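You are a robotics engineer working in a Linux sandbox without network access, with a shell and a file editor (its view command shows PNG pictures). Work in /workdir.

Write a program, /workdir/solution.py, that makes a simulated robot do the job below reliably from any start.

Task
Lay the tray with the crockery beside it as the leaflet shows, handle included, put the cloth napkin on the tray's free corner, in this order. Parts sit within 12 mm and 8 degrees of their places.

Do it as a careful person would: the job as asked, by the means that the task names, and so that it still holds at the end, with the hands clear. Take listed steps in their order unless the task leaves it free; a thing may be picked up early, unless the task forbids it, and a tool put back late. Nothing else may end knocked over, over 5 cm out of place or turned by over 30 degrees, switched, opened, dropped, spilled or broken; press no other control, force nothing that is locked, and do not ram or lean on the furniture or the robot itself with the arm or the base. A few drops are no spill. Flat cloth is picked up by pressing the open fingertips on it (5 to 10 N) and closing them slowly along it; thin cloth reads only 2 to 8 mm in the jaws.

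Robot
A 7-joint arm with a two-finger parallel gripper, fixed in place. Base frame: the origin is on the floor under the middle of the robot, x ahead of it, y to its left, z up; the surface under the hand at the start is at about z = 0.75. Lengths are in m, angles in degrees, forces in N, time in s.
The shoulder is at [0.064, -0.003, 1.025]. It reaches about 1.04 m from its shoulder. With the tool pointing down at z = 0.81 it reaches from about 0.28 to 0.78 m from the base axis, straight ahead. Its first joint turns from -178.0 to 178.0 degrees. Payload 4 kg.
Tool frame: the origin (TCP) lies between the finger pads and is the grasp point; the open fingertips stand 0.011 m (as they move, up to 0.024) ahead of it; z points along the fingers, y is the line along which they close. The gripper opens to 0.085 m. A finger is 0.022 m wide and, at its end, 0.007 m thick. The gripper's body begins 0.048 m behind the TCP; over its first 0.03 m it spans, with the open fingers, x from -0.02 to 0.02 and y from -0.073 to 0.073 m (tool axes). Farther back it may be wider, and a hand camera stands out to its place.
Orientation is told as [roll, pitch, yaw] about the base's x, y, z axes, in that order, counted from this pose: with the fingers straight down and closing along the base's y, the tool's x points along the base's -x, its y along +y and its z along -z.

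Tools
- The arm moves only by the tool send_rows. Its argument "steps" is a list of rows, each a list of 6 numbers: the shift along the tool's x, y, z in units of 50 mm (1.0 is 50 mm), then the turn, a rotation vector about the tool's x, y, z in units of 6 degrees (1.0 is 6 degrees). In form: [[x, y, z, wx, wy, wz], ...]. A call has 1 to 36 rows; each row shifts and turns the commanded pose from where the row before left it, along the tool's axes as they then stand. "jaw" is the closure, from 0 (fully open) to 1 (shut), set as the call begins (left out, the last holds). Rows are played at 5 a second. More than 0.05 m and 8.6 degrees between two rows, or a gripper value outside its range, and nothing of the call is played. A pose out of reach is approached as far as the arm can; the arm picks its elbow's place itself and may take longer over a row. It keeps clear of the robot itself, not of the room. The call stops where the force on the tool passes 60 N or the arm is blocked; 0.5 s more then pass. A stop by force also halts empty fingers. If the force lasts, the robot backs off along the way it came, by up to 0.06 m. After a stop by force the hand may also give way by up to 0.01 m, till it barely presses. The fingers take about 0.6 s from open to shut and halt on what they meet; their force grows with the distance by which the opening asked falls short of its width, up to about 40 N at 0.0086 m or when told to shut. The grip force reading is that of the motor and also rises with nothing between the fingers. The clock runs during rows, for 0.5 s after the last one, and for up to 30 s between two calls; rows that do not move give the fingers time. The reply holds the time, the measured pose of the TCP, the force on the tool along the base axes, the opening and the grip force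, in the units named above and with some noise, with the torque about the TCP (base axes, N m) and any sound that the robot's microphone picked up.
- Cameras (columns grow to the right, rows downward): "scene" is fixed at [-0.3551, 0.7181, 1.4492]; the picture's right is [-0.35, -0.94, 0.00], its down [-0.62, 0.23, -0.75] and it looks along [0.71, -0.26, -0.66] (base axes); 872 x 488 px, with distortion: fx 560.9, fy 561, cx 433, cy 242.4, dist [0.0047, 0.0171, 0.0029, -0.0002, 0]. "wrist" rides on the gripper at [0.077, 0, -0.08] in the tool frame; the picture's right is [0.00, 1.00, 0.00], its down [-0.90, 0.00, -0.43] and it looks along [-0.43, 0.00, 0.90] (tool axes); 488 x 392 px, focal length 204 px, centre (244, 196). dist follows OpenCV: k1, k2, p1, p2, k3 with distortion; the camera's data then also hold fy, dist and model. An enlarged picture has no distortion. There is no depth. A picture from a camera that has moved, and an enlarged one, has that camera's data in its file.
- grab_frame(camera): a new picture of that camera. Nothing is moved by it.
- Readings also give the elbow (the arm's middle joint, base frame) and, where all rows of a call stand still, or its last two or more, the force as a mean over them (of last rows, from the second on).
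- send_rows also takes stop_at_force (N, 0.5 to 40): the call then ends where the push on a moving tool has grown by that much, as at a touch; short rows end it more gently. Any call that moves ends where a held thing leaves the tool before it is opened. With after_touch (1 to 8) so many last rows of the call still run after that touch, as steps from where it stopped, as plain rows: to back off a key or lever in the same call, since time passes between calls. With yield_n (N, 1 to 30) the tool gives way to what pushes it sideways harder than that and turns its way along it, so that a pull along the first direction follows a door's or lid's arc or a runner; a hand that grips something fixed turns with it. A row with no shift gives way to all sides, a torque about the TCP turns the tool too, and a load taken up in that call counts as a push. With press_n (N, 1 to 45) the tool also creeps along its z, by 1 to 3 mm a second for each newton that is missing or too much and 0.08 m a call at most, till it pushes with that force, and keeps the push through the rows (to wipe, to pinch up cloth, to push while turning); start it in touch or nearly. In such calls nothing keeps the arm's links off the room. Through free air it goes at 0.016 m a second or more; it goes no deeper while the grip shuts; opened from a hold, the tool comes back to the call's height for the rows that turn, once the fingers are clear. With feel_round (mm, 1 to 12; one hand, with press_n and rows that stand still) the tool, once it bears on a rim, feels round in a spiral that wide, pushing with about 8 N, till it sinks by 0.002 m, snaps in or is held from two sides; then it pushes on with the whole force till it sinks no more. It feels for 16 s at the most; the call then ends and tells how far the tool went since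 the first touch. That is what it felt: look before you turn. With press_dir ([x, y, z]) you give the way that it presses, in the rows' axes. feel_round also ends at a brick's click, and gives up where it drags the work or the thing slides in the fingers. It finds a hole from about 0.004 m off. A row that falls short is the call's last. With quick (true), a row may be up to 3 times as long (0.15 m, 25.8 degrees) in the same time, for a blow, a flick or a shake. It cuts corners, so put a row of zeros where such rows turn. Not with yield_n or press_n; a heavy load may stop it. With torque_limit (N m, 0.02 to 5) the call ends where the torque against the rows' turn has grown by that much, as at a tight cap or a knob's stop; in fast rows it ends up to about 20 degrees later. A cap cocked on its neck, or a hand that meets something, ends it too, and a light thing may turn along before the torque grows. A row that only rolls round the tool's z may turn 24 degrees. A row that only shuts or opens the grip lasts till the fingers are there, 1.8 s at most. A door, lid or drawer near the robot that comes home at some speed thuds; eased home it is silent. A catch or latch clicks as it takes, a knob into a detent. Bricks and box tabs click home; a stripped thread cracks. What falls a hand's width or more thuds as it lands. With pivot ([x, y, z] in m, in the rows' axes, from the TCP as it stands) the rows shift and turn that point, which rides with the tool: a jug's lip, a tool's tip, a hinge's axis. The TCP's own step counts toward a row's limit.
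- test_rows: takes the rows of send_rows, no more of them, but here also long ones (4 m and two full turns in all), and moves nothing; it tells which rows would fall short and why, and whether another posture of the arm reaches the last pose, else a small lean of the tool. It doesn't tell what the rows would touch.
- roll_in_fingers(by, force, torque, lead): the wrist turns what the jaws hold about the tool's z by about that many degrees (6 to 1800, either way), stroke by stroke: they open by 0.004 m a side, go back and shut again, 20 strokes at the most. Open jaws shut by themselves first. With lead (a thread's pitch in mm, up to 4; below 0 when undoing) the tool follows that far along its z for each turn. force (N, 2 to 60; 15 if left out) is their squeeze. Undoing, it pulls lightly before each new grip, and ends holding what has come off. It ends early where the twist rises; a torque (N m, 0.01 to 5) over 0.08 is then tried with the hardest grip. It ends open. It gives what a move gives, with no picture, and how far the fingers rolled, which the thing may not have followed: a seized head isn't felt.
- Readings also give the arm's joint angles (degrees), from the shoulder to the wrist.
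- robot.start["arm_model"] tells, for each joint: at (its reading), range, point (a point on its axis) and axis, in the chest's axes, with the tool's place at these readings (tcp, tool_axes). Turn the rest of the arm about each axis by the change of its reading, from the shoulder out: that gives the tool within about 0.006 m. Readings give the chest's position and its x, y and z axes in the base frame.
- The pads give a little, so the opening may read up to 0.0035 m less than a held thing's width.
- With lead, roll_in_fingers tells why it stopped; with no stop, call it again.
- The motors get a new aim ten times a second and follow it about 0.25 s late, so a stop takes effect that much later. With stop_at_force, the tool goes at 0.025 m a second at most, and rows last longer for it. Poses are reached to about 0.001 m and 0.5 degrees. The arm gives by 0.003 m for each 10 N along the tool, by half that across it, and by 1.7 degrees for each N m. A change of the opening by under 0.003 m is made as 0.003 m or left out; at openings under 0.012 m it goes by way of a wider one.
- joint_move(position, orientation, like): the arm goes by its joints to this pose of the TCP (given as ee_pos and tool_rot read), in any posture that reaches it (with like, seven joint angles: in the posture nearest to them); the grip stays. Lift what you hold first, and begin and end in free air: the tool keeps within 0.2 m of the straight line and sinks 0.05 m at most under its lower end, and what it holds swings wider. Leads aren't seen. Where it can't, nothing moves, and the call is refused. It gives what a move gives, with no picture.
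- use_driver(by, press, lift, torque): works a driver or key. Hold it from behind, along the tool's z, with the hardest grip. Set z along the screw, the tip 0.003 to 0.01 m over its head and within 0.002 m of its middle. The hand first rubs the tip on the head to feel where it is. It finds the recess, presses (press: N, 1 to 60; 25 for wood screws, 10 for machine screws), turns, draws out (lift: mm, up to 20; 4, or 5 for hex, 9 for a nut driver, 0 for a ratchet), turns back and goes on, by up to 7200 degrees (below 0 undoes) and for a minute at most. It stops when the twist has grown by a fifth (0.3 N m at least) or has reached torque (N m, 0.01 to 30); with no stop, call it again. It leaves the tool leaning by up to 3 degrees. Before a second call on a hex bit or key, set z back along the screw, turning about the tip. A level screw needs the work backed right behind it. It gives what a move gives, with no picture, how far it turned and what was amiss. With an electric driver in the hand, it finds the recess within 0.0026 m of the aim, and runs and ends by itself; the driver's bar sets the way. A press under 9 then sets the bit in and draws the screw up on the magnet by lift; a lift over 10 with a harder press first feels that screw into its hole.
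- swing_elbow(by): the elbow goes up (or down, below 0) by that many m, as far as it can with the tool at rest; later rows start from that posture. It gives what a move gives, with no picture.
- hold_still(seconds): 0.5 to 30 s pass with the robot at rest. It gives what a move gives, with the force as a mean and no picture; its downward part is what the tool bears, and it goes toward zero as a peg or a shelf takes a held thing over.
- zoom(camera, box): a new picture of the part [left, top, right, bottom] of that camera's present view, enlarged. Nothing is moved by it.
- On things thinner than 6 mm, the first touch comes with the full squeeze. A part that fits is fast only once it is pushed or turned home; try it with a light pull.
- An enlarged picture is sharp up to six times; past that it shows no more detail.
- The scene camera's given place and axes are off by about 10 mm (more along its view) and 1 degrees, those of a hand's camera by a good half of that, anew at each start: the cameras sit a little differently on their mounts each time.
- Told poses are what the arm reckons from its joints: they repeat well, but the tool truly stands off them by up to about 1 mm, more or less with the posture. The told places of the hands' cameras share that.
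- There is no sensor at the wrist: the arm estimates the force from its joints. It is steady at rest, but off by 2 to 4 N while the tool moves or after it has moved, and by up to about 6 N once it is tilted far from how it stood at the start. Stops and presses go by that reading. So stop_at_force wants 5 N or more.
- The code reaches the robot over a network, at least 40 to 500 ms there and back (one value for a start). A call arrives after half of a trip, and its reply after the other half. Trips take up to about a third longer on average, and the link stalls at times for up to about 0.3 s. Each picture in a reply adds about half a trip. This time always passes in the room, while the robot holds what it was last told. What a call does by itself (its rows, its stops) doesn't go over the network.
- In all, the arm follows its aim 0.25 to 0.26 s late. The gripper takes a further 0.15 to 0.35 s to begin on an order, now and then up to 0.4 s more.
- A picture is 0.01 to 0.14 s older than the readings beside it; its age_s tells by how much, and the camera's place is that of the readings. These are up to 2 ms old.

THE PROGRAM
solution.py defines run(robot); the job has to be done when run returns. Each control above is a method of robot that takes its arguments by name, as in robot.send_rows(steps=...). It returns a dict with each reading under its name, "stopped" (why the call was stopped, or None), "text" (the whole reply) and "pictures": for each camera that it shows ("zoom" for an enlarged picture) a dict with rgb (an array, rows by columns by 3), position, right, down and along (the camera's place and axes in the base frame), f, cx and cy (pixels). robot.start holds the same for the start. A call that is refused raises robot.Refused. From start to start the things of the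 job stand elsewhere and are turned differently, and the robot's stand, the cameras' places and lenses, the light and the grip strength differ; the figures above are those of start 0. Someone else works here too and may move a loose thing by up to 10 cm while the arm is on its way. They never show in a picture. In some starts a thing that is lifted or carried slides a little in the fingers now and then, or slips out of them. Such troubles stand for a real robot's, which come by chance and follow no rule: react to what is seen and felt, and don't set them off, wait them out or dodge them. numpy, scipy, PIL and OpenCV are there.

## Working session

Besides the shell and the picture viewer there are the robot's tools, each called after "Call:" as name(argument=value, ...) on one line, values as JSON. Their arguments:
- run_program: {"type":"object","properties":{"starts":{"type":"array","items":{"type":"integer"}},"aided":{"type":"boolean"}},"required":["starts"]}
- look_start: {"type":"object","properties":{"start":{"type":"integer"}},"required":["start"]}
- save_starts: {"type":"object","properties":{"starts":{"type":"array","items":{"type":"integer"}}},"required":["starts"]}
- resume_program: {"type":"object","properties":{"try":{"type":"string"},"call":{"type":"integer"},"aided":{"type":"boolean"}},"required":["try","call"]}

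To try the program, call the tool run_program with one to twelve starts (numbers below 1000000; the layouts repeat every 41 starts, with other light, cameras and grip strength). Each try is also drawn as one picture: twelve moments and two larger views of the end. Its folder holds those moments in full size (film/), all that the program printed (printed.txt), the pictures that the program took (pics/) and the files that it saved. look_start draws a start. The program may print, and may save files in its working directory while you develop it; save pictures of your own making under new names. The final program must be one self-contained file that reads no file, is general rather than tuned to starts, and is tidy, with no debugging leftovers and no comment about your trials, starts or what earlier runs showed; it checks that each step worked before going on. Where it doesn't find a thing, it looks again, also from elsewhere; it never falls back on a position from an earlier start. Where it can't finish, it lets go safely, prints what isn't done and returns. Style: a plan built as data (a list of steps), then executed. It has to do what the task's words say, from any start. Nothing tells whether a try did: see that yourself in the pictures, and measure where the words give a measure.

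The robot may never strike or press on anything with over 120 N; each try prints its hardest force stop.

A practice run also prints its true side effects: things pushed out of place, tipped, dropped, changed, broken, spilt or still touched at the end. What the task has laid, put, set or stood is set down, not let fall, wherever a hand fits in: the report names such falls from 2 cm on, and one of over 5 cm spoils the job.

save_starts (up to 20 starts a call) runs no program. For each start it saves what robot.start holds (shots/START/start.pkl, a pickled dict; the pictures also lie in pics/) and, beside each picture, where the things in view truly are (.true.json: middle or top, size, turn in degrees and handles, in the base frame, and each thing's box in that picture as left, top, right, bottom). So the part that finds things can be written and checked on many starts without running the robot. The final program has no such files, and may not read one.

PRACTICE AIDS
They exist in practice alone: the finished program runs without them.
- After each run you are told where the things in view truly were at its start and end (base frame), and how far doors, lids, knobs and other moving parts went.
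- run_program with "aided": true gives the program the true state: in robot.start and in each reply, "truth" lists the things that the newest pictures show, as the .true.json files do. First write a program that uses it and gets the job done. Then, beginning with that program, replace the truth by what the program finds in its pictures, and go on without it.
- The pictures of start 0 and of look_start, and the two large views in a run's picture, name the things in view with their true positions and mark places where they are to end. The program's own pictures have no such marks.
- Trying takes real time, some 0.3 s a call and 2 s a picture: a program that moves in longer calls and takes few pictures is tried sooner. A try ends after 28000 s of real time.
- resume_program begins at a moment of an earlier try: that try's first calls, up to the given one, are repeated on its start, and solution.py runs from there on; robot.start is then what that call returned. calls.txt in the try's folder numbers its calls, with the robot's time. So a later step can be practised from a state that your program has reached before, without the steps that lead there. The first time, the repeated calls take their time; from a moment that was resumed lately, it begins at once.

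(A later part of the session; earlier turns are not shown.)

```bash
cd /workdir && wc -l src/*.py && cat src/a_head.py src/b_motion.py
```

```text
  163 src/a_head.py
  155 src/a_head0.py
   70 src/arm0.py
  312 src/b_motion.py
  286 src/b_motion0.py
  216 src/c_eyes.py
   16 src/c_truth.py
  145 src/d_eyes.py
  128 src/d_job0.py
   13 src/e1.py
  221 src/e_job.py
   49 src/x_nap.py
   80 src/z_dev.py
 1854 total
"""Lay the coffee tray as its leaflet shows, then put the napkin on the free corner.

Lengths are in metres and angles in degrees. The tray's axes are x to the right and
y towards the leaflet, as the robot faces it.
"""
import itertools
from dataclasses import dataclass, field

import cv2
import numpy as np
from scipy.ndimage import map_coordinates
from scipy.optimize import least_squares
from scipy.spatial.transform import Rotation

# ------------------------------------------------------------------ the job as data

PLAN = [
    ("survey", "table"),
    ("locate", "sugar pot", "napkin", "creamer", "cup"),
    ("lay", "saucer"),
    ("lay", "cup"),
    ("lay", "creamer"),
    ("lay", "sugar pot"),
    ("check", "saucer", "cup", "creamer", "sugar pot"),
    ("lay", "napkin"),
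    ("check", "saucer", "cup", "creamer", "sugar pot"),
    ("withdraw", "hand"),
]

# The leaflet's view from above: x, y and the way that the handle or spout points.
LEAFLET = {
    "saucer": (-0.0575, 0.0, None),
    "cup": (-0.0575, 0.0, -20.0),
    "creamer": (0.056, 0.069, 180.0),
    "sugar pot": (0.110, 0.069, None),
}
FREE_CORNER = (0.083, -0.032, None)
# How far and how much turned a piece may measure: when just laid, and at the most.
SNUG, PASSABLE = (0.0045, 3.5), (0.009, 6.0)
NAPKIN_SLACK = 0.005
ATTEMPTS = 7

# Radius and height of each piece of crockery.
SIZES = {
    "saucer": (0.0775, 0.023),
    "cup": (0.052, 0.069),
    "creamer": (0.0215, 0.054),
    "sugar pot": (0.023, 0.056),
}
POTS = ("creamer", "sugar pot")
LOOSE = (*SIZES, "napkin")
TABLE = 0.75
TRAY_HALF, TRAY_CORNER, TRAY_RIM, TRAY_FLOOR = np.array([0.153, 0.111]), 0.032, 0.015, 0.004
WELL = 0.007                      # the saucer's well, over its foot
NAPKIN_HALF, NAPKIN_HEIGHT = 0.056, 0.011
LEAFLET_HALF, LEAFLET_HEIGHT, LEAFLET_LEAN = 0.21, 0.265, 27.0


class Unfinished(Exception):
    """A step that could not be done."""


# ------------------------------------------------------------------------ geometry

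UP = np.array([0.0, 0.0, 1.0])
FINGERS_DOWN = np.diag([-1.0, 1.0, -1.0])
norm = np.linalg.norm


def heading(angle):
    angle = np.radians(angle)
    return np.stack([np.cos(angle), np.sin(angle), np.zeros_like(angle)], axis=-1)


def bearing(v):
    return np.degrees(np.arctan2(v[..., 1], v[..., 0]))


def spin(angle):
    c, s, _ = heading(angle)
    return np.array([[c, -s, 0.0], [s, c, 0.0], [0.0, 0.0, 1.0]])


def wrap(angle, period=360.0):
    return (angle + period / 2) % period - period / 2


def apart(a, b):
    """The level distance between two points."""
    return norm((a - b)[..., :2], axis=-1)


def box_distance(points, half, corner=0.0):
    """The signed level distance from a rounded rectangle round the origin."""
    q = np.abs(points[..., :2]) - half + corner
    return norm(np.maximum(q, 0), axis=-1) + np.minimum(q.max(axis=-1), 0) - corner


@dataclass
class Spot:
    """Where a thing stands: the middle of its foot and its turn."""
    p: np.ndarray
    yaw: float = 0.0

    def at(self, points):
        return self.p + np.asarray(points) @ spin(self.yaw).T

    def local(self, points):
        return (points - self.p) @ spin(self.yaw)


@dataclass
class Pose:
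    """The tool's place, its yaw (not wrapped) and a level vector for its lean."""
    p: np.ndarray
    yaw: float
    lean: np.ndarray = field(default_factory=lambda: np.zeros(3))

    def __post_init__(self):
        tilt = cv2.Rodrigues(np.radians([self.lean[1], -self.lean[0], 0.0]))[0]
        self.axes = tilt @ spin(self.yaw) @ FINGERS_DOWN
        self.ahead = self.axes[:, 2]

    @staticmethod
    def read(reading, near_yaw):
        turn = Rotation.from_euler("xyz", reading["tool_rot"], degrees=True)
        axes = turn.as_matrix() @ FINGERS_DOWN
        ahead = axes[:, 2]
        lean = heading(bearing(ahead)) * np.degrees(np.arctan2(norm(ahead[:2]), -ahead[2]))
        p = np.array(reading["ee_pos"], float)
        yaw = -bearing(Pose(p, 0.0, lean).axes.T @ axes[:, 0])
        return Pose(p, near_yaw + wrap(yaw - near_yaw), lean)

    def shifted(self, by):
        return Pose(self.p + by, self.yaw, self.lean)

    def raised_to(self, z):
        return self.shifted(UP * max(z - self.p[2], 0.0))

    def towards(self, other, t):
        return Pose(self.p + (other.p - self.p) * t, self.yaw + (other.yaw - self.yaw) * t,
                    self.lean + (other.lean - self.lean) * t)

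    def carried(self, source, target, turn):
        """This pose, after the thing it holds went from source to target and turned."""
        return Pose(target + spin(turn) @ (self.p - source), self.yaw + turn,
                    spin(turn) @ self.lean)

    def put(self, spheres):
        """Spheres given in the tool's axes, in the base frame."""
        return np.c_[self.p + spheres[:, :3] @ self.axes.T, spheres[:, 3]]


def split(poses, step, turn):
    """The path through the poses, in small steps."""
    path = [poses[0]]
    for a, b in itertools.pairwise(poses):
        angle = abs(b.yaw - a.yaw) + norm(b.lean - a.lean)
        n = int(np.ceil(max(norm(b.p - a.p) / step, angle / turn, 1)))
        path += [a.towards(b, (k + 1) / n) for k in range(n)]
    return path


# ------------------------------------------------------------------------- the arm

FULL_OPEN = 0.085
UPPER_ARM, FOREARM, HAND = 0.421, 0.314, 0.3095
CAMERA_IN_TOOL = np.array([0.077, 0.0, -0.08])
TRAVEL_HEIGHT = TABLE + 0.14


def fingertip(opening):
    """How far the fingertips stand ahead of the TCP; they swing forward as they shut."""
    return np.sqrt(0.0571 ** 2 - (opening / 2 - 0.0049) ** 2) - 0.032


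def hand_spheres(opening):
    """Spheres (x, y, z, radius in the tool's axes) that fill fingers, camera and wrist."""
    tip, half, part = fingertip(opening), opening / 2, opening / FULL_OPEN
    finger = [(half + 0.0035 + back / 14, tip - back, 0.0036 + back / 14)
              for back in (0.003, 0.011, 0.02, 0.03)]
    joint = np.array([half + 0.024, tip - 0.05, 0.008])
    knuckle = np.array([0.055 + 0.009 * part, -0.064 - 0.024 * part, 0.009])
    finger += [(half + 0.012, tip - 0.042, 0.008), (half + 0.008, tip - 0.056, 0.009)]
    finger += [joint + (knuckle - joint) * t for t in np.linspace(0, 1, 5)]
    spheres = [(x, side * y, z, r) for y, z, r in finger for side in (-1, 1)
               for x in (-0.0075, 0.0075)]
    spheres += [(0, 0, -0.08, 0.033), (0, 0, -0.11, 0.04), (0.082, 0, -0.09, 0.024)]
    spheres += [(0.058, y, -0.155, 0.024) for y in (-0.028, 0, 0.028)]
    spheres += [(0, 0, -back, 0.046) for back in (0.15, 0.19, 0.23, 0.27, 0.31)]
    return np.array(spheres)


class Arm:
    """Moves the tool, and tells how well the joints would bear a pose."""

    def __init__(self, robot):
        self.robot = robot
        self.reading = start = robot.start
        self.shoulder = np.array(start["chest position"]) + start["arm_model"]["point"][1]
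        outwards = bearing(np.array(start["ee_pos"]) - self.shoulder)
        self.pose = Pose.read(start, start["joint angles"][6] - 180 + outwards)

    @property
    def width(self):
        return self.reading["gripper_width"]

    def is_at(self, pose):
        return norm(self.pose.p - pose.p) < 0.006 and norm(self.pose.axes - pose.axes) < 0.08

    def twist(self, pose):
        """The last joint's angle, roughly: 0 with the camera on the far side."""
        return pose.yaw + 180 - bearing(pose.p - self.shoulder)

    def untwisted(self, pose):
        """The same pose, with the yaw that the last joint can give."""
        twist = self.twist(pose)
        return Pose(pose.p, pose.yaw - twist + wrap(twist), pose.lean)

    def strain(self, pose):
        """0 for an easy pose, more near a joint's end, infinite beyond it."""
        wrist = pose.p - HAND * pose.ahead - self.shoulder
        reach, twist = norm(wrist), abs(self.twist(pose))
        if not 0.27 < reach < 0.729 or twist > 168:
            return np.inf
        dip = np.arccos((reach ** 2 + FOREARM ** 2 - UPPER_ARM ** 2) / (2 * reach * FOREARM))
        slope = np.arcsin(wrist[2] / reach) - dip
        forearm = heading(bearing(wrist)) * np.cos(slope) + UP * np.sin(slope)
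        bend = np.degrees(np.arccos(np.clip(forearm @ pose.ahead, -1, 1)))
        if bend > 114:
            return np.inf
        excess = [(reach - 0.69) / 0.025, (0.38 - reach) / 0.06, (twist - 110) / 50,
                  (bend - 100) / 10]
        return float(np.sum(np.maximum(excess, 0) ** 2))

    @staticmethod
    def rows(path):
        rows = []
        for a, b in itertools.pairwise(path):
            turn = Rotation.from_matrix(a.axes.T @ b.axes).as_rotvec(degrees=True)
            rows.append(np.r_[a.axes.T @ (b.p - a.p) / 0.05, turn / 6].tolist())
        return rows

    def can_follow(self, poses):
        rows = self.rows(split([self.pose, *poses], 0.3, 45))
        return len(rows) > 36 or "would fall short" not in self.robot.test_rows(steps=rows)

    def send(self, rows, yaw, opening=None, **options):
        if opening is not None:
            options["jaw"] = float(np.clip(1 - opening / FULL_OPEN, 0, 1))
        self.reading = self.robot.send_rows(steps=rows, **options)
        self.pose = Pose.read(self.reading, yaw)
        return not self.reading["stopped"]

    def go(self, *poses, step=0.04, turn=8.0, **options):
        """Go through the poses; False if the move was stopped on the way."""
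        path = split([self.pose, *poses], step, turn)
        for k in range(0, len(path) - 1, 36):
            part = path[k:k + 37]
            before = self.reading["joint angles"][6] - self.pose.yaw
            arrived = self.send(self.rows(part), part[-1].yaw, **options)
            if not arrived:
                self.pose = Pose.read(self.reading, self.reading["joint angles"][6] - before)
                return False
        return True

    def swing(self, pose):
        """Go to a high pose by the joints, and arrive with the elbow up."""
        turn = Rotation.from_matrix(pose.axes @ FINGERS_DOWN).as_euler("xyz", degrees=True)
        like = [bearing(pose.p - self.shoulder), 30, 0, 70, 0, 70, self.twist(pose)]
        try:
            self.reading = self.robot.joint_move(position=pose.p.tolist(), orientation=turn.tolist(),
                                                 like=np.array(like).tolist())
        except self.robot.Refused:
            return self.go(pose)
        self.pose = Pose.read(self.reading, pose.yaw)
        return not self.reading["stopped"]

    def stay(self, rows=3, **options):
        """Stand still while the fingers move or the tool presses."""
        return self.send([[0.0] * 6] * rows, self.pose.yaw, **options)


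def pose_to_view(arm, point, height, twist=0):
    """An easy pose with the hand's camera at that height over the point, or nearly over it."""
    way = bearing(point - arm.shoulder)
    options = []
    for short, lean in itertools.product((0, 0.03, 0.06, 0.1, 0.15), (8, 14, 20, 26, 32)):
        pose = Pose(point + UP * height - heading(way) * short, way - 180 + twist, heading(way) * lean)
        pose = pose.shifted(-pose.axes @ CAMERA_IN_TOOL)
        options.append((arm.strain(pose) + (lean / 15) ** 2 + short / 0.005, pose))
    return min(options, key=lambda option: option[0])[1]


# ----------------------------------------------------------------------- clearance

def clearance(spheres, things):
    """The least gap between the spheres and the things."""
    points, gaps = spheres[:, :3], [np.full(len(spheres), 1.0)]

    def prism(level, top):
        return np.hypot(np.maximum(level, 0), np.maximum(top, 0)) \
            + np.minimum(np.maximum(level, top), 0)

    for name, spot in things.items():
        q = spot.local(points)
        x, y, z = q.T
        if name in SIZES:
            radius, height = SIZES[name]
            gaps.append(prism(np.hypot(x, y) - radius, z - height))
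        if name == "cup":
            gaps.append(prism(np.hypot(x - 0.066, y) - 0.016, z - 0.065))
        elif name == "tray":
            rim = np.abs(box_distance(q, TRAY_HALF, TRAY_CORNER) + 0.004) - 0.004
            gaps.append(prism(rim, z - TRAY_RIM))
        elif name == "napkin":
            gaps.append(prism(box_distance(q, NAPKIN_HALF), z - NAPKIN_HEIGHT))
        elif name == "leaflet":
            cos, sin, _ = heading(LEAFLET_LEAN)
            gaps.append(np.max([z * sin - y * cos, np.abs(x) - LEAFLET_HALF,
                                z - LEAFLET_HEIGHT, y - 0.2], axis=0))
    return float(np.min(np.min(gaps, axis=0) - spheres[:, 3]))


def find_route(arm, start, end, spheres, things, margin=0.012):
    """The shortest clear way for the spheres from start to end, as poses, or None."""
    margin = min(margin, *(clearance(pose.put(spheres), things) - 0.002 for pose in (start, end)))
    middle = (start.p + end.p) / 2
    offsets = np.arange(-0.3, 0.301, 0.05)
    vias = [middle + (x, y, 0) for x in offsets for y in offsets]
    vias.sort(key=lambda via: norm(via - start.p) + norm(via - end.p))
    for via in vias:
        there, rest = norm(via - start.p), norm(via - end.p)
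        bend = start.towards(end, (there + 1e-6) / (there + rest + 2e-6))
        route = [bend.shifted((via - bend.p) * (1, 1, 0)), end]
        path = split([start, *route], 0.015, 10)[1:]
        if clearance(np.vstack([pose.put(spheres) for pose in path]), things) >= margin \
                and all(np.isfinite(arm.strain(pose)) for pose in path):
            return route
    return None


# -------------------------------------------------------------------------- grasps

@dataclass
class Grasp:
    pose: Pose
    opening: float        # of the fingers, going in and letting go
    standoff: float       # how far back along the fingers the way in begins
    cost: float = 0.0
    sag: float = 0.0      # how far the lifted thing hangs below its place in the hand

    def entry(self, pose):
        return pose.shifted(-self.standoff * pose.ahead)


def with_tips_at(tips, yaw, lean, opening):
    pose = Pose(tips, yaw, lean)
    return pose.shifted(-fingertip(opening) * pose.ahead)


def saucer_grasps(spot):
    """A leaning pinch on the rim, with one finger slid under it."""
    opening, depth, rim_slope = 0.02, 0.018, 21
    for way, lean, side in itertools.product(range(0, 360, 15), (56, 50, 44), (-90, 90)):
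        cos, sin, _ = heading(lean)
        height = (opening / 2 + 0.007) * sin + 0.0015
        tips = spot.p - heading(way) * (0.0765 - depth * sin) + UP * height
        pose = with_tips_at(tips, way + side, heading(way) * lean, opening)
        sag = 0.108 * np.sin(np.radians(90 - lean - rim_slope))
        yield Grasp(pose, opening, 0.03, (56 - lean) / 6, sag)


def cup_grasps(spot):
    """A pinch on the wall from above, away from the handle."""
    for off, lean, side in itertools.product(range(-135, 136, 15), (0, -10, 10, -18, 18, -26, 26),
                                             (-90, 90)):
        way = spot.yaw + off
        rim = Pose(spot.p - heading(way) * 0.0485 + UP * SIZES["cup"][1], way + side,
                   heading(way) * 8 + heading(way + 90) * lean)
        yield Grasp(rim.shifted(-0.002 * rim.ahead), 0.032, 0.045,
                    (lean / 18) ** 2 + (off / 200) ** 2)


def body_grasps(spot):
    """A grasp round the body of a small pot, which leans best about the closing line."""
    for way, lean, cant in itertools.product(range(0, 360, 15), (0, -10, 10, -18, 18, -26, 26),
                                             (0, -8, 8)):
        tips = spot.p + UP * (0.015 + 0.011 * np.sin(np.radians(abs(lean))))
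        pose = Pose(tips + UP * 0.01, way, heading(way) * lean + heading(way + 90) * cant)
        pose = pose.shifted((0.01 - fingertip(0.045)) * pose.ahead)
        yield Grasp(pose, 0.064, 0.06, (lean / 18) ** 2 + (cant / 7) ** 2)


def napkin_grasps(spot):
    """Fingertips wide apart on the cloth, so that the flaps left hanging cannot tuck under."""
    for way in (0, 180, 90, -90):
        pose = with_tips_at(spot.p + UP * 0.002, spot.yaw + way, np.zeros(3), 0.075)
        yield Grasp(pose, 0.075, 0.03, 6.0 * (way % 180 != 0), 0.03)


GRASPS = {"saucer": saucer_grasps, "cup": cup_grasps, "creamer": body_grasps,
          "sugar pot": body_grasps, "napkin": napkin_grasps}
# The opening that is asked to hold each thing, and the least and the most that the jaws then read.
# Jaws that lose a pot stay too wide to catch it by its knob or rim.
GRIPS = {"saucer": (0.0, 0.002, 0.014), "cup": (0.0, 0.002, 0.014), "napkin": (0.0, 0.0018, 0.02),
         "creamer": (0.03, 0.035, 0.049), "sugar pot": (0.034, 0.038, 0.052)}


def held_spheres(name, spot, grasp):
    """The outline of a held thing, as small spheres in the tool's axes."""
    ring = heading(np.arange(0, 360, 15.0))
    radius, height = SIZES.get(name, (0.04, 0.02))
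    foot = ring * min(radius, 0.04) - UP * grasp.sag
    points = np.vstack([foot, ring * radius + UP * (height / 2 - grasp.sag / 2),
                        ring * radius + UP * height])
    if name == "cup":
        points = np.vstack([points, [(0.081, y, z) for y in (-0.01, 0.01) for z in (0.03, 0.06)]])
    points = (spot.at(points) - grasp.pose.p) @ grasp.pose.axes
    return np.c_[points, np.zeros(len(points))]


@dataclass
class Move:
    """One pick and place: the grasp, the way through the air, and the pose that sets down."""
    grasp: Grasp
    route: list
    place: Pose


def plan_move(arm, name, spot, target, turns, things):
    """The easiest way to bring a thing to the target; turns lists (turn, cost) to choose from."""
    others = {other: place for other, place in things.items() if other != name}

    def cost(grasp, pose):
        entry = grasp.entry(pose)
        strain = max(arm.strain(pose), arm.strain(entry.raised_to(TRAVEL_HEIGHT)))
        if np.isinf(strain):
            return strain
        spheres = hand_spheres(grasp.opening)
        gap = clearance(np.vstack([pose.put(spheres), entry.put(spheres)]), others)
        return strain + (max(0.015 - gap, 0) / 0.007) ** 2 + 3000 * max(0.003 - gap, 0) \
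            if gap > 0 else np.inf

    options = []
    for grasp in GRASPS[name](spot):
        grasp.pose = arm.untwisted(grasp.pose)
        grasp.cost += cost(grasp, grasp.pose)
        if np.isfinite(grasp.cost):
            options += [(grasp.cost + extra, grasp, turn) for turn, extra in turns]
    options.sort(key=lambda option: option[0])

    ranked = []
    for so_far, grasp, turn in options:
        if len(ranked) == 25 and so_far >= ranked[-1][0]:
            break
        place = grasp.pose.carried(spot.p, target, turn)
        total = so_far + cost(grasp, place)
        if np.isfinite(total):
            ranked = sorted([*ranked, (total, grasp, place)], key=lambda entry: entry[0])[:25]

    low = 0.038 if name in ("saucer", "cup") else 0.028
    for height in (low, 0.1):
        for _, grasp, place in ranked[::1 if height == low else 3]:
            top = max(TABLE + height, spot.p[2] + 0.012, target[2] + 0.012) + grasp.sag
            lifted = grasp.pose.shifted(UP * (top - spot.p[2]))
            over = place.shifted(UP * (top - target[2]))
            spheres = np.vstack([hand_spheres(GRIPS[name][2]), held_spheres(name, spot, grasp)])
            route = find_route(arm, lifted, over, spheres, others, 0.008)
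            hover = grasp.entry(grasp.pose).raised_to(TRAVEL_HEIGHT)
            if route and arm.can_follow([hover, grasp.pose, lifted, *route, place]):
                return Move(grasp, [lifted, *route], place)
    raise Unfinished(f"no clear way to move the {name}")
```

```bash
cd /workdir && cat src/e_job.py src/z_dev.py build.sh xb.sh p.sh
```

```text
# ------------------------------------------------------------------------- the job

# Views in the tray's axes: x, y, the camera's height and the wrist's twist.
SURVEY_VIEWS = [(0.1, -0.06, 0.36, -90), (0.0, -0.06, 0.4, 0), (-0.1, -0.06, 0.36, 90)]
LOOKOUTS = [(0.0, 0.0), (-0.27, -0.03), (0.27, -0.03), (0.0, -0.15), (-0.38, -0.15), (0.38, -0.15),
            (-0.3, 0.08), (0.3, 0.08)]


class Job:
    def __init__(self, robot):
        self.arm = Arm(robot)
        self.eyes = Eyes(robot, self.arm)
        self.things = self.eyes.things

    # -- getting about

    def travel(self, goal, opening=FULL_OPEN):
        """Go up, across above the crockery and down to the goal, with an empty hand."""
        arm = self.arm
        for height in TRAVEL_HEIGHT + np.array([0, 0.08, 0.16]):
            start, end = arm.pose.raised_to(height), goal.raised_to(height)
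            route = find_route(arm, start, end, hand_spheres(FULL_OPEN), self.things)
            if route:
                break
        else:
            raise Unfinished("no clear way for the hand")
        risen = arm.is_at(start) or arm.go(start, step=0.03)
        if not (risen and arm.go(*route, opening=opening)
                and (arm.is_at(goal) or arm.go(goal, step=0.02))):
            raise Unfinished("the arm was stopped on its way")

    def look_down(self, point, height):
        self.travel(pose_to_view(self.arm, np.r_[point[:2], TABLE], height))
        picture = self.eyes.wide()
        self.eyes.watch(picture)
        return picture

    # -- finding things

    def survey(self, _):
        """Find the tray, the leaflet and the loose things, and learn how the hand's camera sits."""
        arm, eyes = self.arm, self.eyes
        ahead = bearing(arm.pose.p)
        for turn in (None, 0, 50, -50, 100, -100):
            if turn is not None:
                arm.swing(pose_to_view(arm, heading(wrap(ahead + turn)) * 0.45 + UP * TABLE, 0.44))
            if not (eyes.find_tray([eyes.scene()]) or eyes.find_tray([eyes.wide()])):
                continue
            pictures = []
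            for x, y, height, twist in SURVEY_VIEWS:
                pose = pose_to_view(arm, self.things["tray"].at((x, y, 0)), height, twist)
                if arm.go(pose) if pictures else arm.swing(pose):
                    pictures.append(eyes.wide())
            if len(pictures) < len(SURVEY_VIEWS) or not eyes.follow_tray(pictures, 0):
                continue
            pictures = eyes.learn_seat(pictures, ["tray"])
            if eyes.follow_tray(pictures, 0) and eyes.find_leaflet(pictures):
                for name in LOOSE:
                    spot = eyes.search(pictures, name)
                    if spot is not None:
                        self.things[name] = spot
                pictures = eyes.learn_seat(pictures, ["tray", "saucer", "cup", "creamer"])
                eyes.follow_tray(pictures, 0)
                return
        raise Unfinished("the tray with its leaflet was not found")

    def find(self, name):
        """Measure a thing from straight above; where it is not there, look from elsewhere."""
        height = 0.31 if name in ("saucer", "cup") else 0.25
        points = [self.things[name].p] if name in self.things else []
        for point in points + [self.things["tray"].at((x, y, 0)) for x, y in LOOKOUTS]:
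            for _ in range(3):
                picture = self.look_down(point, height)
                spot = self.eyes.search([picture], name)
                if spot is None:
                    break
                if apart(spot.p, point) < 0.03:
                    exact = self.eyes.measure(picture, name, spot)
                    if exact is not None:
                        self.things[name] = exact
                        return exact
                point = spot.p
        raise Unfinished(f"the {name} was not found standing on the table or the tray")

    def locate(self, *names):
        """Make sure of these things before anything is carried past them."""
        for name in names:
            self.find(name)

    # -- laying

    def goal(self, name):
        """Where the thing's foot belongs, and the way that it is to point."""
        tray = self.things["tray"]
        x, y, way = LEAFLET.get(name, FREE_CORNER)
        target = self.things["saucer"].p + UP * WELL if name == "cup" else tray.at((x, y, TRAY_FLOOR))
        return target, None if way is None else tray.yaw + way

    def in_place(self, name, spot, limits):
        target, way = self.goal(name)
        distance, angle = (NAPKIN_SLACK + limits[0], 0) if name == "napkin" else limits
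        return apart(spot.p, target) < distance and (way is None or abs(wrap(way - spot.yaw)) < angle)

    def turns(self, name, spot, way):
        """The turns that a move may give the thing, each with its cost."""
        if name == "napkin":
            return [(wrap(self.things["tray"].yaw - spot.yaw, 90), 0)]
        if way is None:
            return [(turn, (turn / 90) ** 2) for turn in range(-135, 136, 15)]
        turn = wrap(way - spot.yaw)
        parts = [(turn * part, 12 - 6 * part) for part in (0.7, 0.5, 0.3, 0) if abs(turn) > 30]
        return [(turn, 0), (turn - np.sign(turn) * 360, 2), *parts]

    def lay(self, name, limits=SNUG):
        """Move the thing until it measures in its place."""
        for attempt in range(ATTEMPTS + 1):
            spot = self.find(name)
            if self.in_place(name, spot, limits if attempt < 4 else PASSABLE):
                return
            if attempt == ATTEMPTS or name == "saucer" and "cup" in self.things \
                    and self.eyes.over_saucer(self.things["cup"].p):
                break
            target, way = self.goal(name)
            move = plan_move(self.arm, name, spot, target, self.turns(name, spot, way), self.things)
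            if self.pick(name, move.grasp):
                if self.carry(name, move):
                    self.things[name] = Spot(target, spot.yaw + move.place.yaw - move.grasp.pose.yaw)
                else:
                    shift = (self.arm.pose.p - move.grasp.pose.p) * (1, 1, 0)
                    self.things[name] = Spot(spot.p + shift, spot.yaw)
        raise Unfinished(f"the {name} is not in its place")

    def check(self, *names):
        for name in names:
            self.lay(name, PASSABLE)

    def withdraw(self, _):
        self.travel(pose_to_view(self.arm, self.things["tray"].at((0, -0.12, 0)), 0.35))

    # -- handling

    def holds(self, name):
        return self.arm.width > GRIPS[name][1]

    def holds_firmly(self, name, width):
        """Whether the jaws hold the thing, and it has not levered them apart from that width."""
        if self.arm.width > width + 0.002:
            self.arm.stay()
        return self.holds(name) and self.arm.width <= width + 0.002

    def pick(self, name, grasp):
        """Take hold of the thing, unless it is seen or felt to be elsewhere."""
        arm, (shut, _, most) = self.arm, GRIPS[name]
        entry = grasp.entry(grasp.pose)
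        self.travel(entry, grasp.opening)
        if not (arm.is_at(entry) and self.eyes.still_there(name)):
            return False
        if name == "napkin":
            arm.go(grasp.pose.shifted(-UP * 0.004), step=0.005, stop_at_force=5)
            arm.stay(press_n=7)
            for opening in np.linspace(grasp.opening, shut, 6)[1:]:
                arm.stay(2, opening=opening, press_n=7)
        elif arm.go(grasp.pose, step=0.005, stop_at_force=10):
            arm.stay(4, opening=shut)
        else:
            arm.go(entry, step=0.01)
            return False
        if self.holds(name) and arm.width < most:
            return True
        self.let_go(name, grasp)
        return False

    def carry(self, name, move):
        """Bring the held thing to its place and set it down; False if it ended elsewhere."""
        arm, width, (lifted, *way) = self.arm, self.arm.width, move.route
        arrived = arm.go(lifted, step=0.01) and self.holds_firmly(name, width) \
            and arm.go(*way, step=0.016, turn=5) and self.holds(name) and arm.is_at(way[-1])
        if arrived:
            self.set_down(name, move.place)
        elif self.holds(name):
            self.set_down(name, arm.pose.shifted(UP * (move.grasp.pose.p[2] - arm.pose.p[2])))
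        self.let_go(name, move.grasp)
        return arrived

    def set_down(self, name, place):
        """Lower the held thing until it is borne."""
        arm = self.arm
        if name == "saucer":
            # It hangs aslant and levels out only after its foot has touched.
            arm.go(place.shifted(UP * 0.002), step=0.005, stop_at_force=20)
        elif name == "napkin":
            arm.go(place, step=0.004, stop_at_force=6)
        else:
            for force in (6, 10):
                arm.go(place.shifted(-UP * 0.003), step=0.004, stop_at_force=force)
                if arm.pose.p[2] < place.p[2] + 0.004 or not self.holds(name):
                    break

    def let_go(self, name, grasp):
        arm = self.arm
        if name == "napkin" and self.holds(name):
            # Opening under a light press spreads the gathered cloth out again.
            for opening in (0.02, 0.04, 0.055, 0.07, 0.078):
                arm.stay(3, opening=opening, press_n=4)
        else:
            arm.stay(4, opening=grasp.opening)
        arm.go(grasp.entry(arm.pose), step=0.01)


def run(robot):
    job = Job(robot)
    for done, (step, *names) in enumerate(PLAN):
        try:
            getattr(job, step)(*names)
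        except (Unfinished, robot.Refused) as trouble:
            print(f"Stopped: {trouble}.")
            print("Not done:", "; ".join(f"{step} {', '.join(names)}" for step, *names in PLAN[done:]))
            return
    print("The tray is laid and the napkin lies on its free corner.")


# ---- development harness
import pickle, time, traceback
NAMES = {'saucer': 'saucer', 'cup': 'cup', 'creamer': 'creamer', 'pot': 'sugar pot', 'napkin': 'napkin', 'tray': 'tray', 'leaflet': 'leaflet', 'corner': 'corner'}
def true_spots(T):
    out = {}
    for k, t in T.items():
        if k not in NAMES: continue
        n = NAMES[k]; p = np.array(t.get('centre', t.get('top')), float); yaw = t.get('yaw', 0.0)
        if n in SIZES: p[2] -= SIZES[n][1] / 2; p[2] = max(p[2], TABLE) if t['tilt'] < 3 else p[2]
        if n == 'cup': p -= heading(yaw) * 0.0145
        if n == 'creamer': yaw += 180
        if n == 'napkin':
            c = np.array(t['corners'], np.float32)[:, :2].copy(); (x, y), _, a = cv2.minAreaRect(c)
            ty = T['corner']['yaw'] if 'corner' in T else -44; yaw = ty + wrap(a - ty, 90); p[2] = TABLE if p[2] < 0.755 else 0.754
        if n == 'tray': p[2] = TABLE
        if n == 'leaflet': p[2] = TABLE; p -= heading(yaw + 90) * 0.0965
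        out[n] = Spot(p, yaw)
    c = out.pop('corner', None)
    if c is not None and 'tray' not in out:
        out['tray'] = Spot(c.at((-0.082, 0.0345, -0.004)), c.yaw)
    if 'leaflet' not in out and 'tray' in out: out['leaflet'] = Spot(out['tray'].at((0, 0.13, 0)), out['tray'].yaw)
    return out
class Proxy:
    def __init__(s, robot):
        s.robot = robot; s.start = robot.start; s.Refused = robot.Refused; s.tag = 'start'; s.log = []; s.last = robot.start; s.T = {}; s.n = 0; s.out = open('trace.txt', 'w'); s.eyes = None
        s.note(robot.start, 'start')
    def say(s, *a): print(*a, file=s.out, flush=True)
    def note(s, r, kind, kw=None):
        for t in r.get('truth') or []:
            k = t['name'].split()[-1]; o = s.T.get(k); c = t.get('centre', t.get('top'))
            if k not in NAMES: continue
            if o is not None and (norm(np.subtract(c, o.get('centre', o.get('top')))) > 0.0025 or abs(wrap(t.get('yaw', 0) - o.get('yaw', 0))) > 2 or abs(t.get('tilt', 0) - o.get('tilt', 0)) > 2):
                s.say('     true', k, o.get('centre', o.get('top')), '->', c, 'yaw', o.get('yaw'), '->', t.get('yaw'), 'tilt', t.get('tilt'), '@', s.tag)
            s.T[k] = t
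        for cam, p in (r.get('pictures') or {}).items():
            p = dict(p); rgb = p.pop('rgb')
            s.log.append(dict(p, png=cv2.imencode('.png', rgb)[1], cam=(kw or {}).get('camera', cam), zoom=cam == 'zoom', tag=s.tag, call=s.n, truth=dict(s.T), reading={k: s.last[k] for k in ('ee_pos', 'tool_rot', 'gripper_width')},
                              seat=None if s.eyes is None else s.eyes.seat, things=None if s.eyes is None else {k: (v.p, v.yaw) for k, v in s.eyes.things.items()}))
    def __getattr__(s, name):
        def call(**kw):
            try: r = getattr(s.robot, name)(**kw)
            except s.Refused as e: s.say('REFUSED', name, e); raise
            s.n += 1
            if 'ee_pos' in r and name not in ('grab_frame', 'zoom'):
                s.last = r
                extra = [k + ':' + str(v) for k, v in r.items() if not k.startswith(('mean', 'stopped')) and k not in ('text', 'time', 'ee_pos', 'tool_rot', 'force', 'ft_torque', 'gripper_width', 'grip_force', 'joint angles', 'elbow', "joints allow a turn about the tool's z of", 'chest position', 'chest axes', 'truth', 'pictures')]
                s.say(s.n, s.tag, 't=%.0f' % r['time'], 'n=%d' % len(kw.get('steps', [])), r['ee_pos'], 'F', r['force'], 'w', r['gripper_width'], 'g', r['grip_force'], 'q', [int(q) for q in r['joint angles']], ('STOP ' + r['stopped'][:60]) if r['stopped'] else '', ('EXTRA ' + str(extra)[:200]) if extra else '')
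            if name == 'test_rows' and 'would fall short' in r: s.say('   TEST', r['text'][:150])
            s.note(r, name, kw)
            return r
        return call
def _watch(cls, meth, show=None, tag=False):
    f = getattr(cls, meth)
    def g(self, *a, **k):
        R = self.arm.robot; R.eyes = getattr(self, 'eyes', self)
        if tag: R.tag = meth + ' ' + a[0]
        r = f(self, *a, **k)
        if show: R.say(meth.upper(), show(self, a, r))
        return r
    setattr(cls, meth, g)
def _vs(R, name, spot):
    if spot is None: return 'None'
    t = true_spots(R.T).get(name); s = '%s %.1f' % (spot.p.round(4).tolist(), wrap(spot.yaw))
    return s if t is None else s + ' err %.1f mm %.1f deg' % (apart(spot.p, t.p) * 1000, wrap(spot.yaw - t.yaw, 360 if name in ('cup', 'creamer', 'tray', 'leaflet') else 90 if name == 'napkin' else 1e-3))
_watch(Job, 'survey', lambda s, a, r: 'seat %s %s\n   ' % ((s.eyes.seat[:3] * 1000).round(1), np.degrees(s.eyes.seat[3:]).round(2)) + '\n   '.join(n + ' ' + _vs(s.arm.robot, n, v) for n, v in s.things.items()), True)
_watch(Job, 'find', lambda s, a, r: a[0] + ' ' + _vs(s.arm.robot, a[0], r) + ('' if 'saucer' not in s.things else ' off %.1f mm %.1f deg' % (apart(r.p, s.goal(a[0])[0]) * 1000, wrap((s.goal(a[0])[1] or r.yaw) - r.yaw))) + ' tray ' + _vs(s.arm.robot, 'tray', s.things['tray']), True)
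_watch(Job, 'pick', lambda s, a, r: (a[0], r, 'lean', a[1].pose.lean.round().tolist(), 'cost %.1f' % a[1].cost), True)
_watch(Job, 'carry', lambda s, a, r: (a[0], r, 'turn %.0f' % (a[1].place.yaw - a[1].grasp.pose.yaw), 'lift %.3f' % (a[1].route[0].p[2] - a[1].grasp.pose.p[2])), True)
_watch(Job, 'set_down', None, True); _watch(Job, 'let_go', None, True)
_watch(Eyes, 'watch', lambda s, a, r: ' '.join(n[:3] + ('' if n not in true_spots(s.robot.T) else ':%.0f' % (apart(v.p, true_spots(s.robot.T)[n].p) * 1000)) for n, v in s.things.items()))
_watch(Eyes, 'measure', lambda s, a, r: 'ok' if r else 'FAILED')
_watch(Eyes, 'still_there', lambda s, a, r: (a[0], r))
_run = run
def run(robot):
    proxy = Proxy(robot); t = time.time()
    try: _run(proxy)
    finally:
        pickle.dump(proxy.log, open('log.pkl', 'wb')); proxy.say('real %.0f s' % (time.time() - t))
#!/bin/bash
# ./build.sh final | dev [extra python line]
cd /workdir
if [ "$1" = final ]; then cat src/a_head.py src/b_motion.py src/c_eyes.py src/d_eyes.py src/e_job.py > solution.py
else (cat src/a_head.py src/b_motion.py src/c_eyes.py src/d_eyes.py src/e_job.py src/z_dev.py; echo "$2") > solution.py; fi
python3 -c "import solution"
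#!/bin/bash
cd /workdir; (cat src/a_head.py src/b_motion.py src/c_eyes.py src/d_eyes.py src/e_job.py src/z_dev.py src/x_nap.py; echo "variant = $1") > solution.py; python3 -c "import solution"
#!/bin/bash
for n in "$@"; do for d in /workdir/runs/$(printf %03d ${n%%_*})_start${S:-*}; do echo "== $d"; grep -E "${G:-.}" $d/trace.txt | grep -v '^ *$' | cut -c1-${W:-260}; done; done
```

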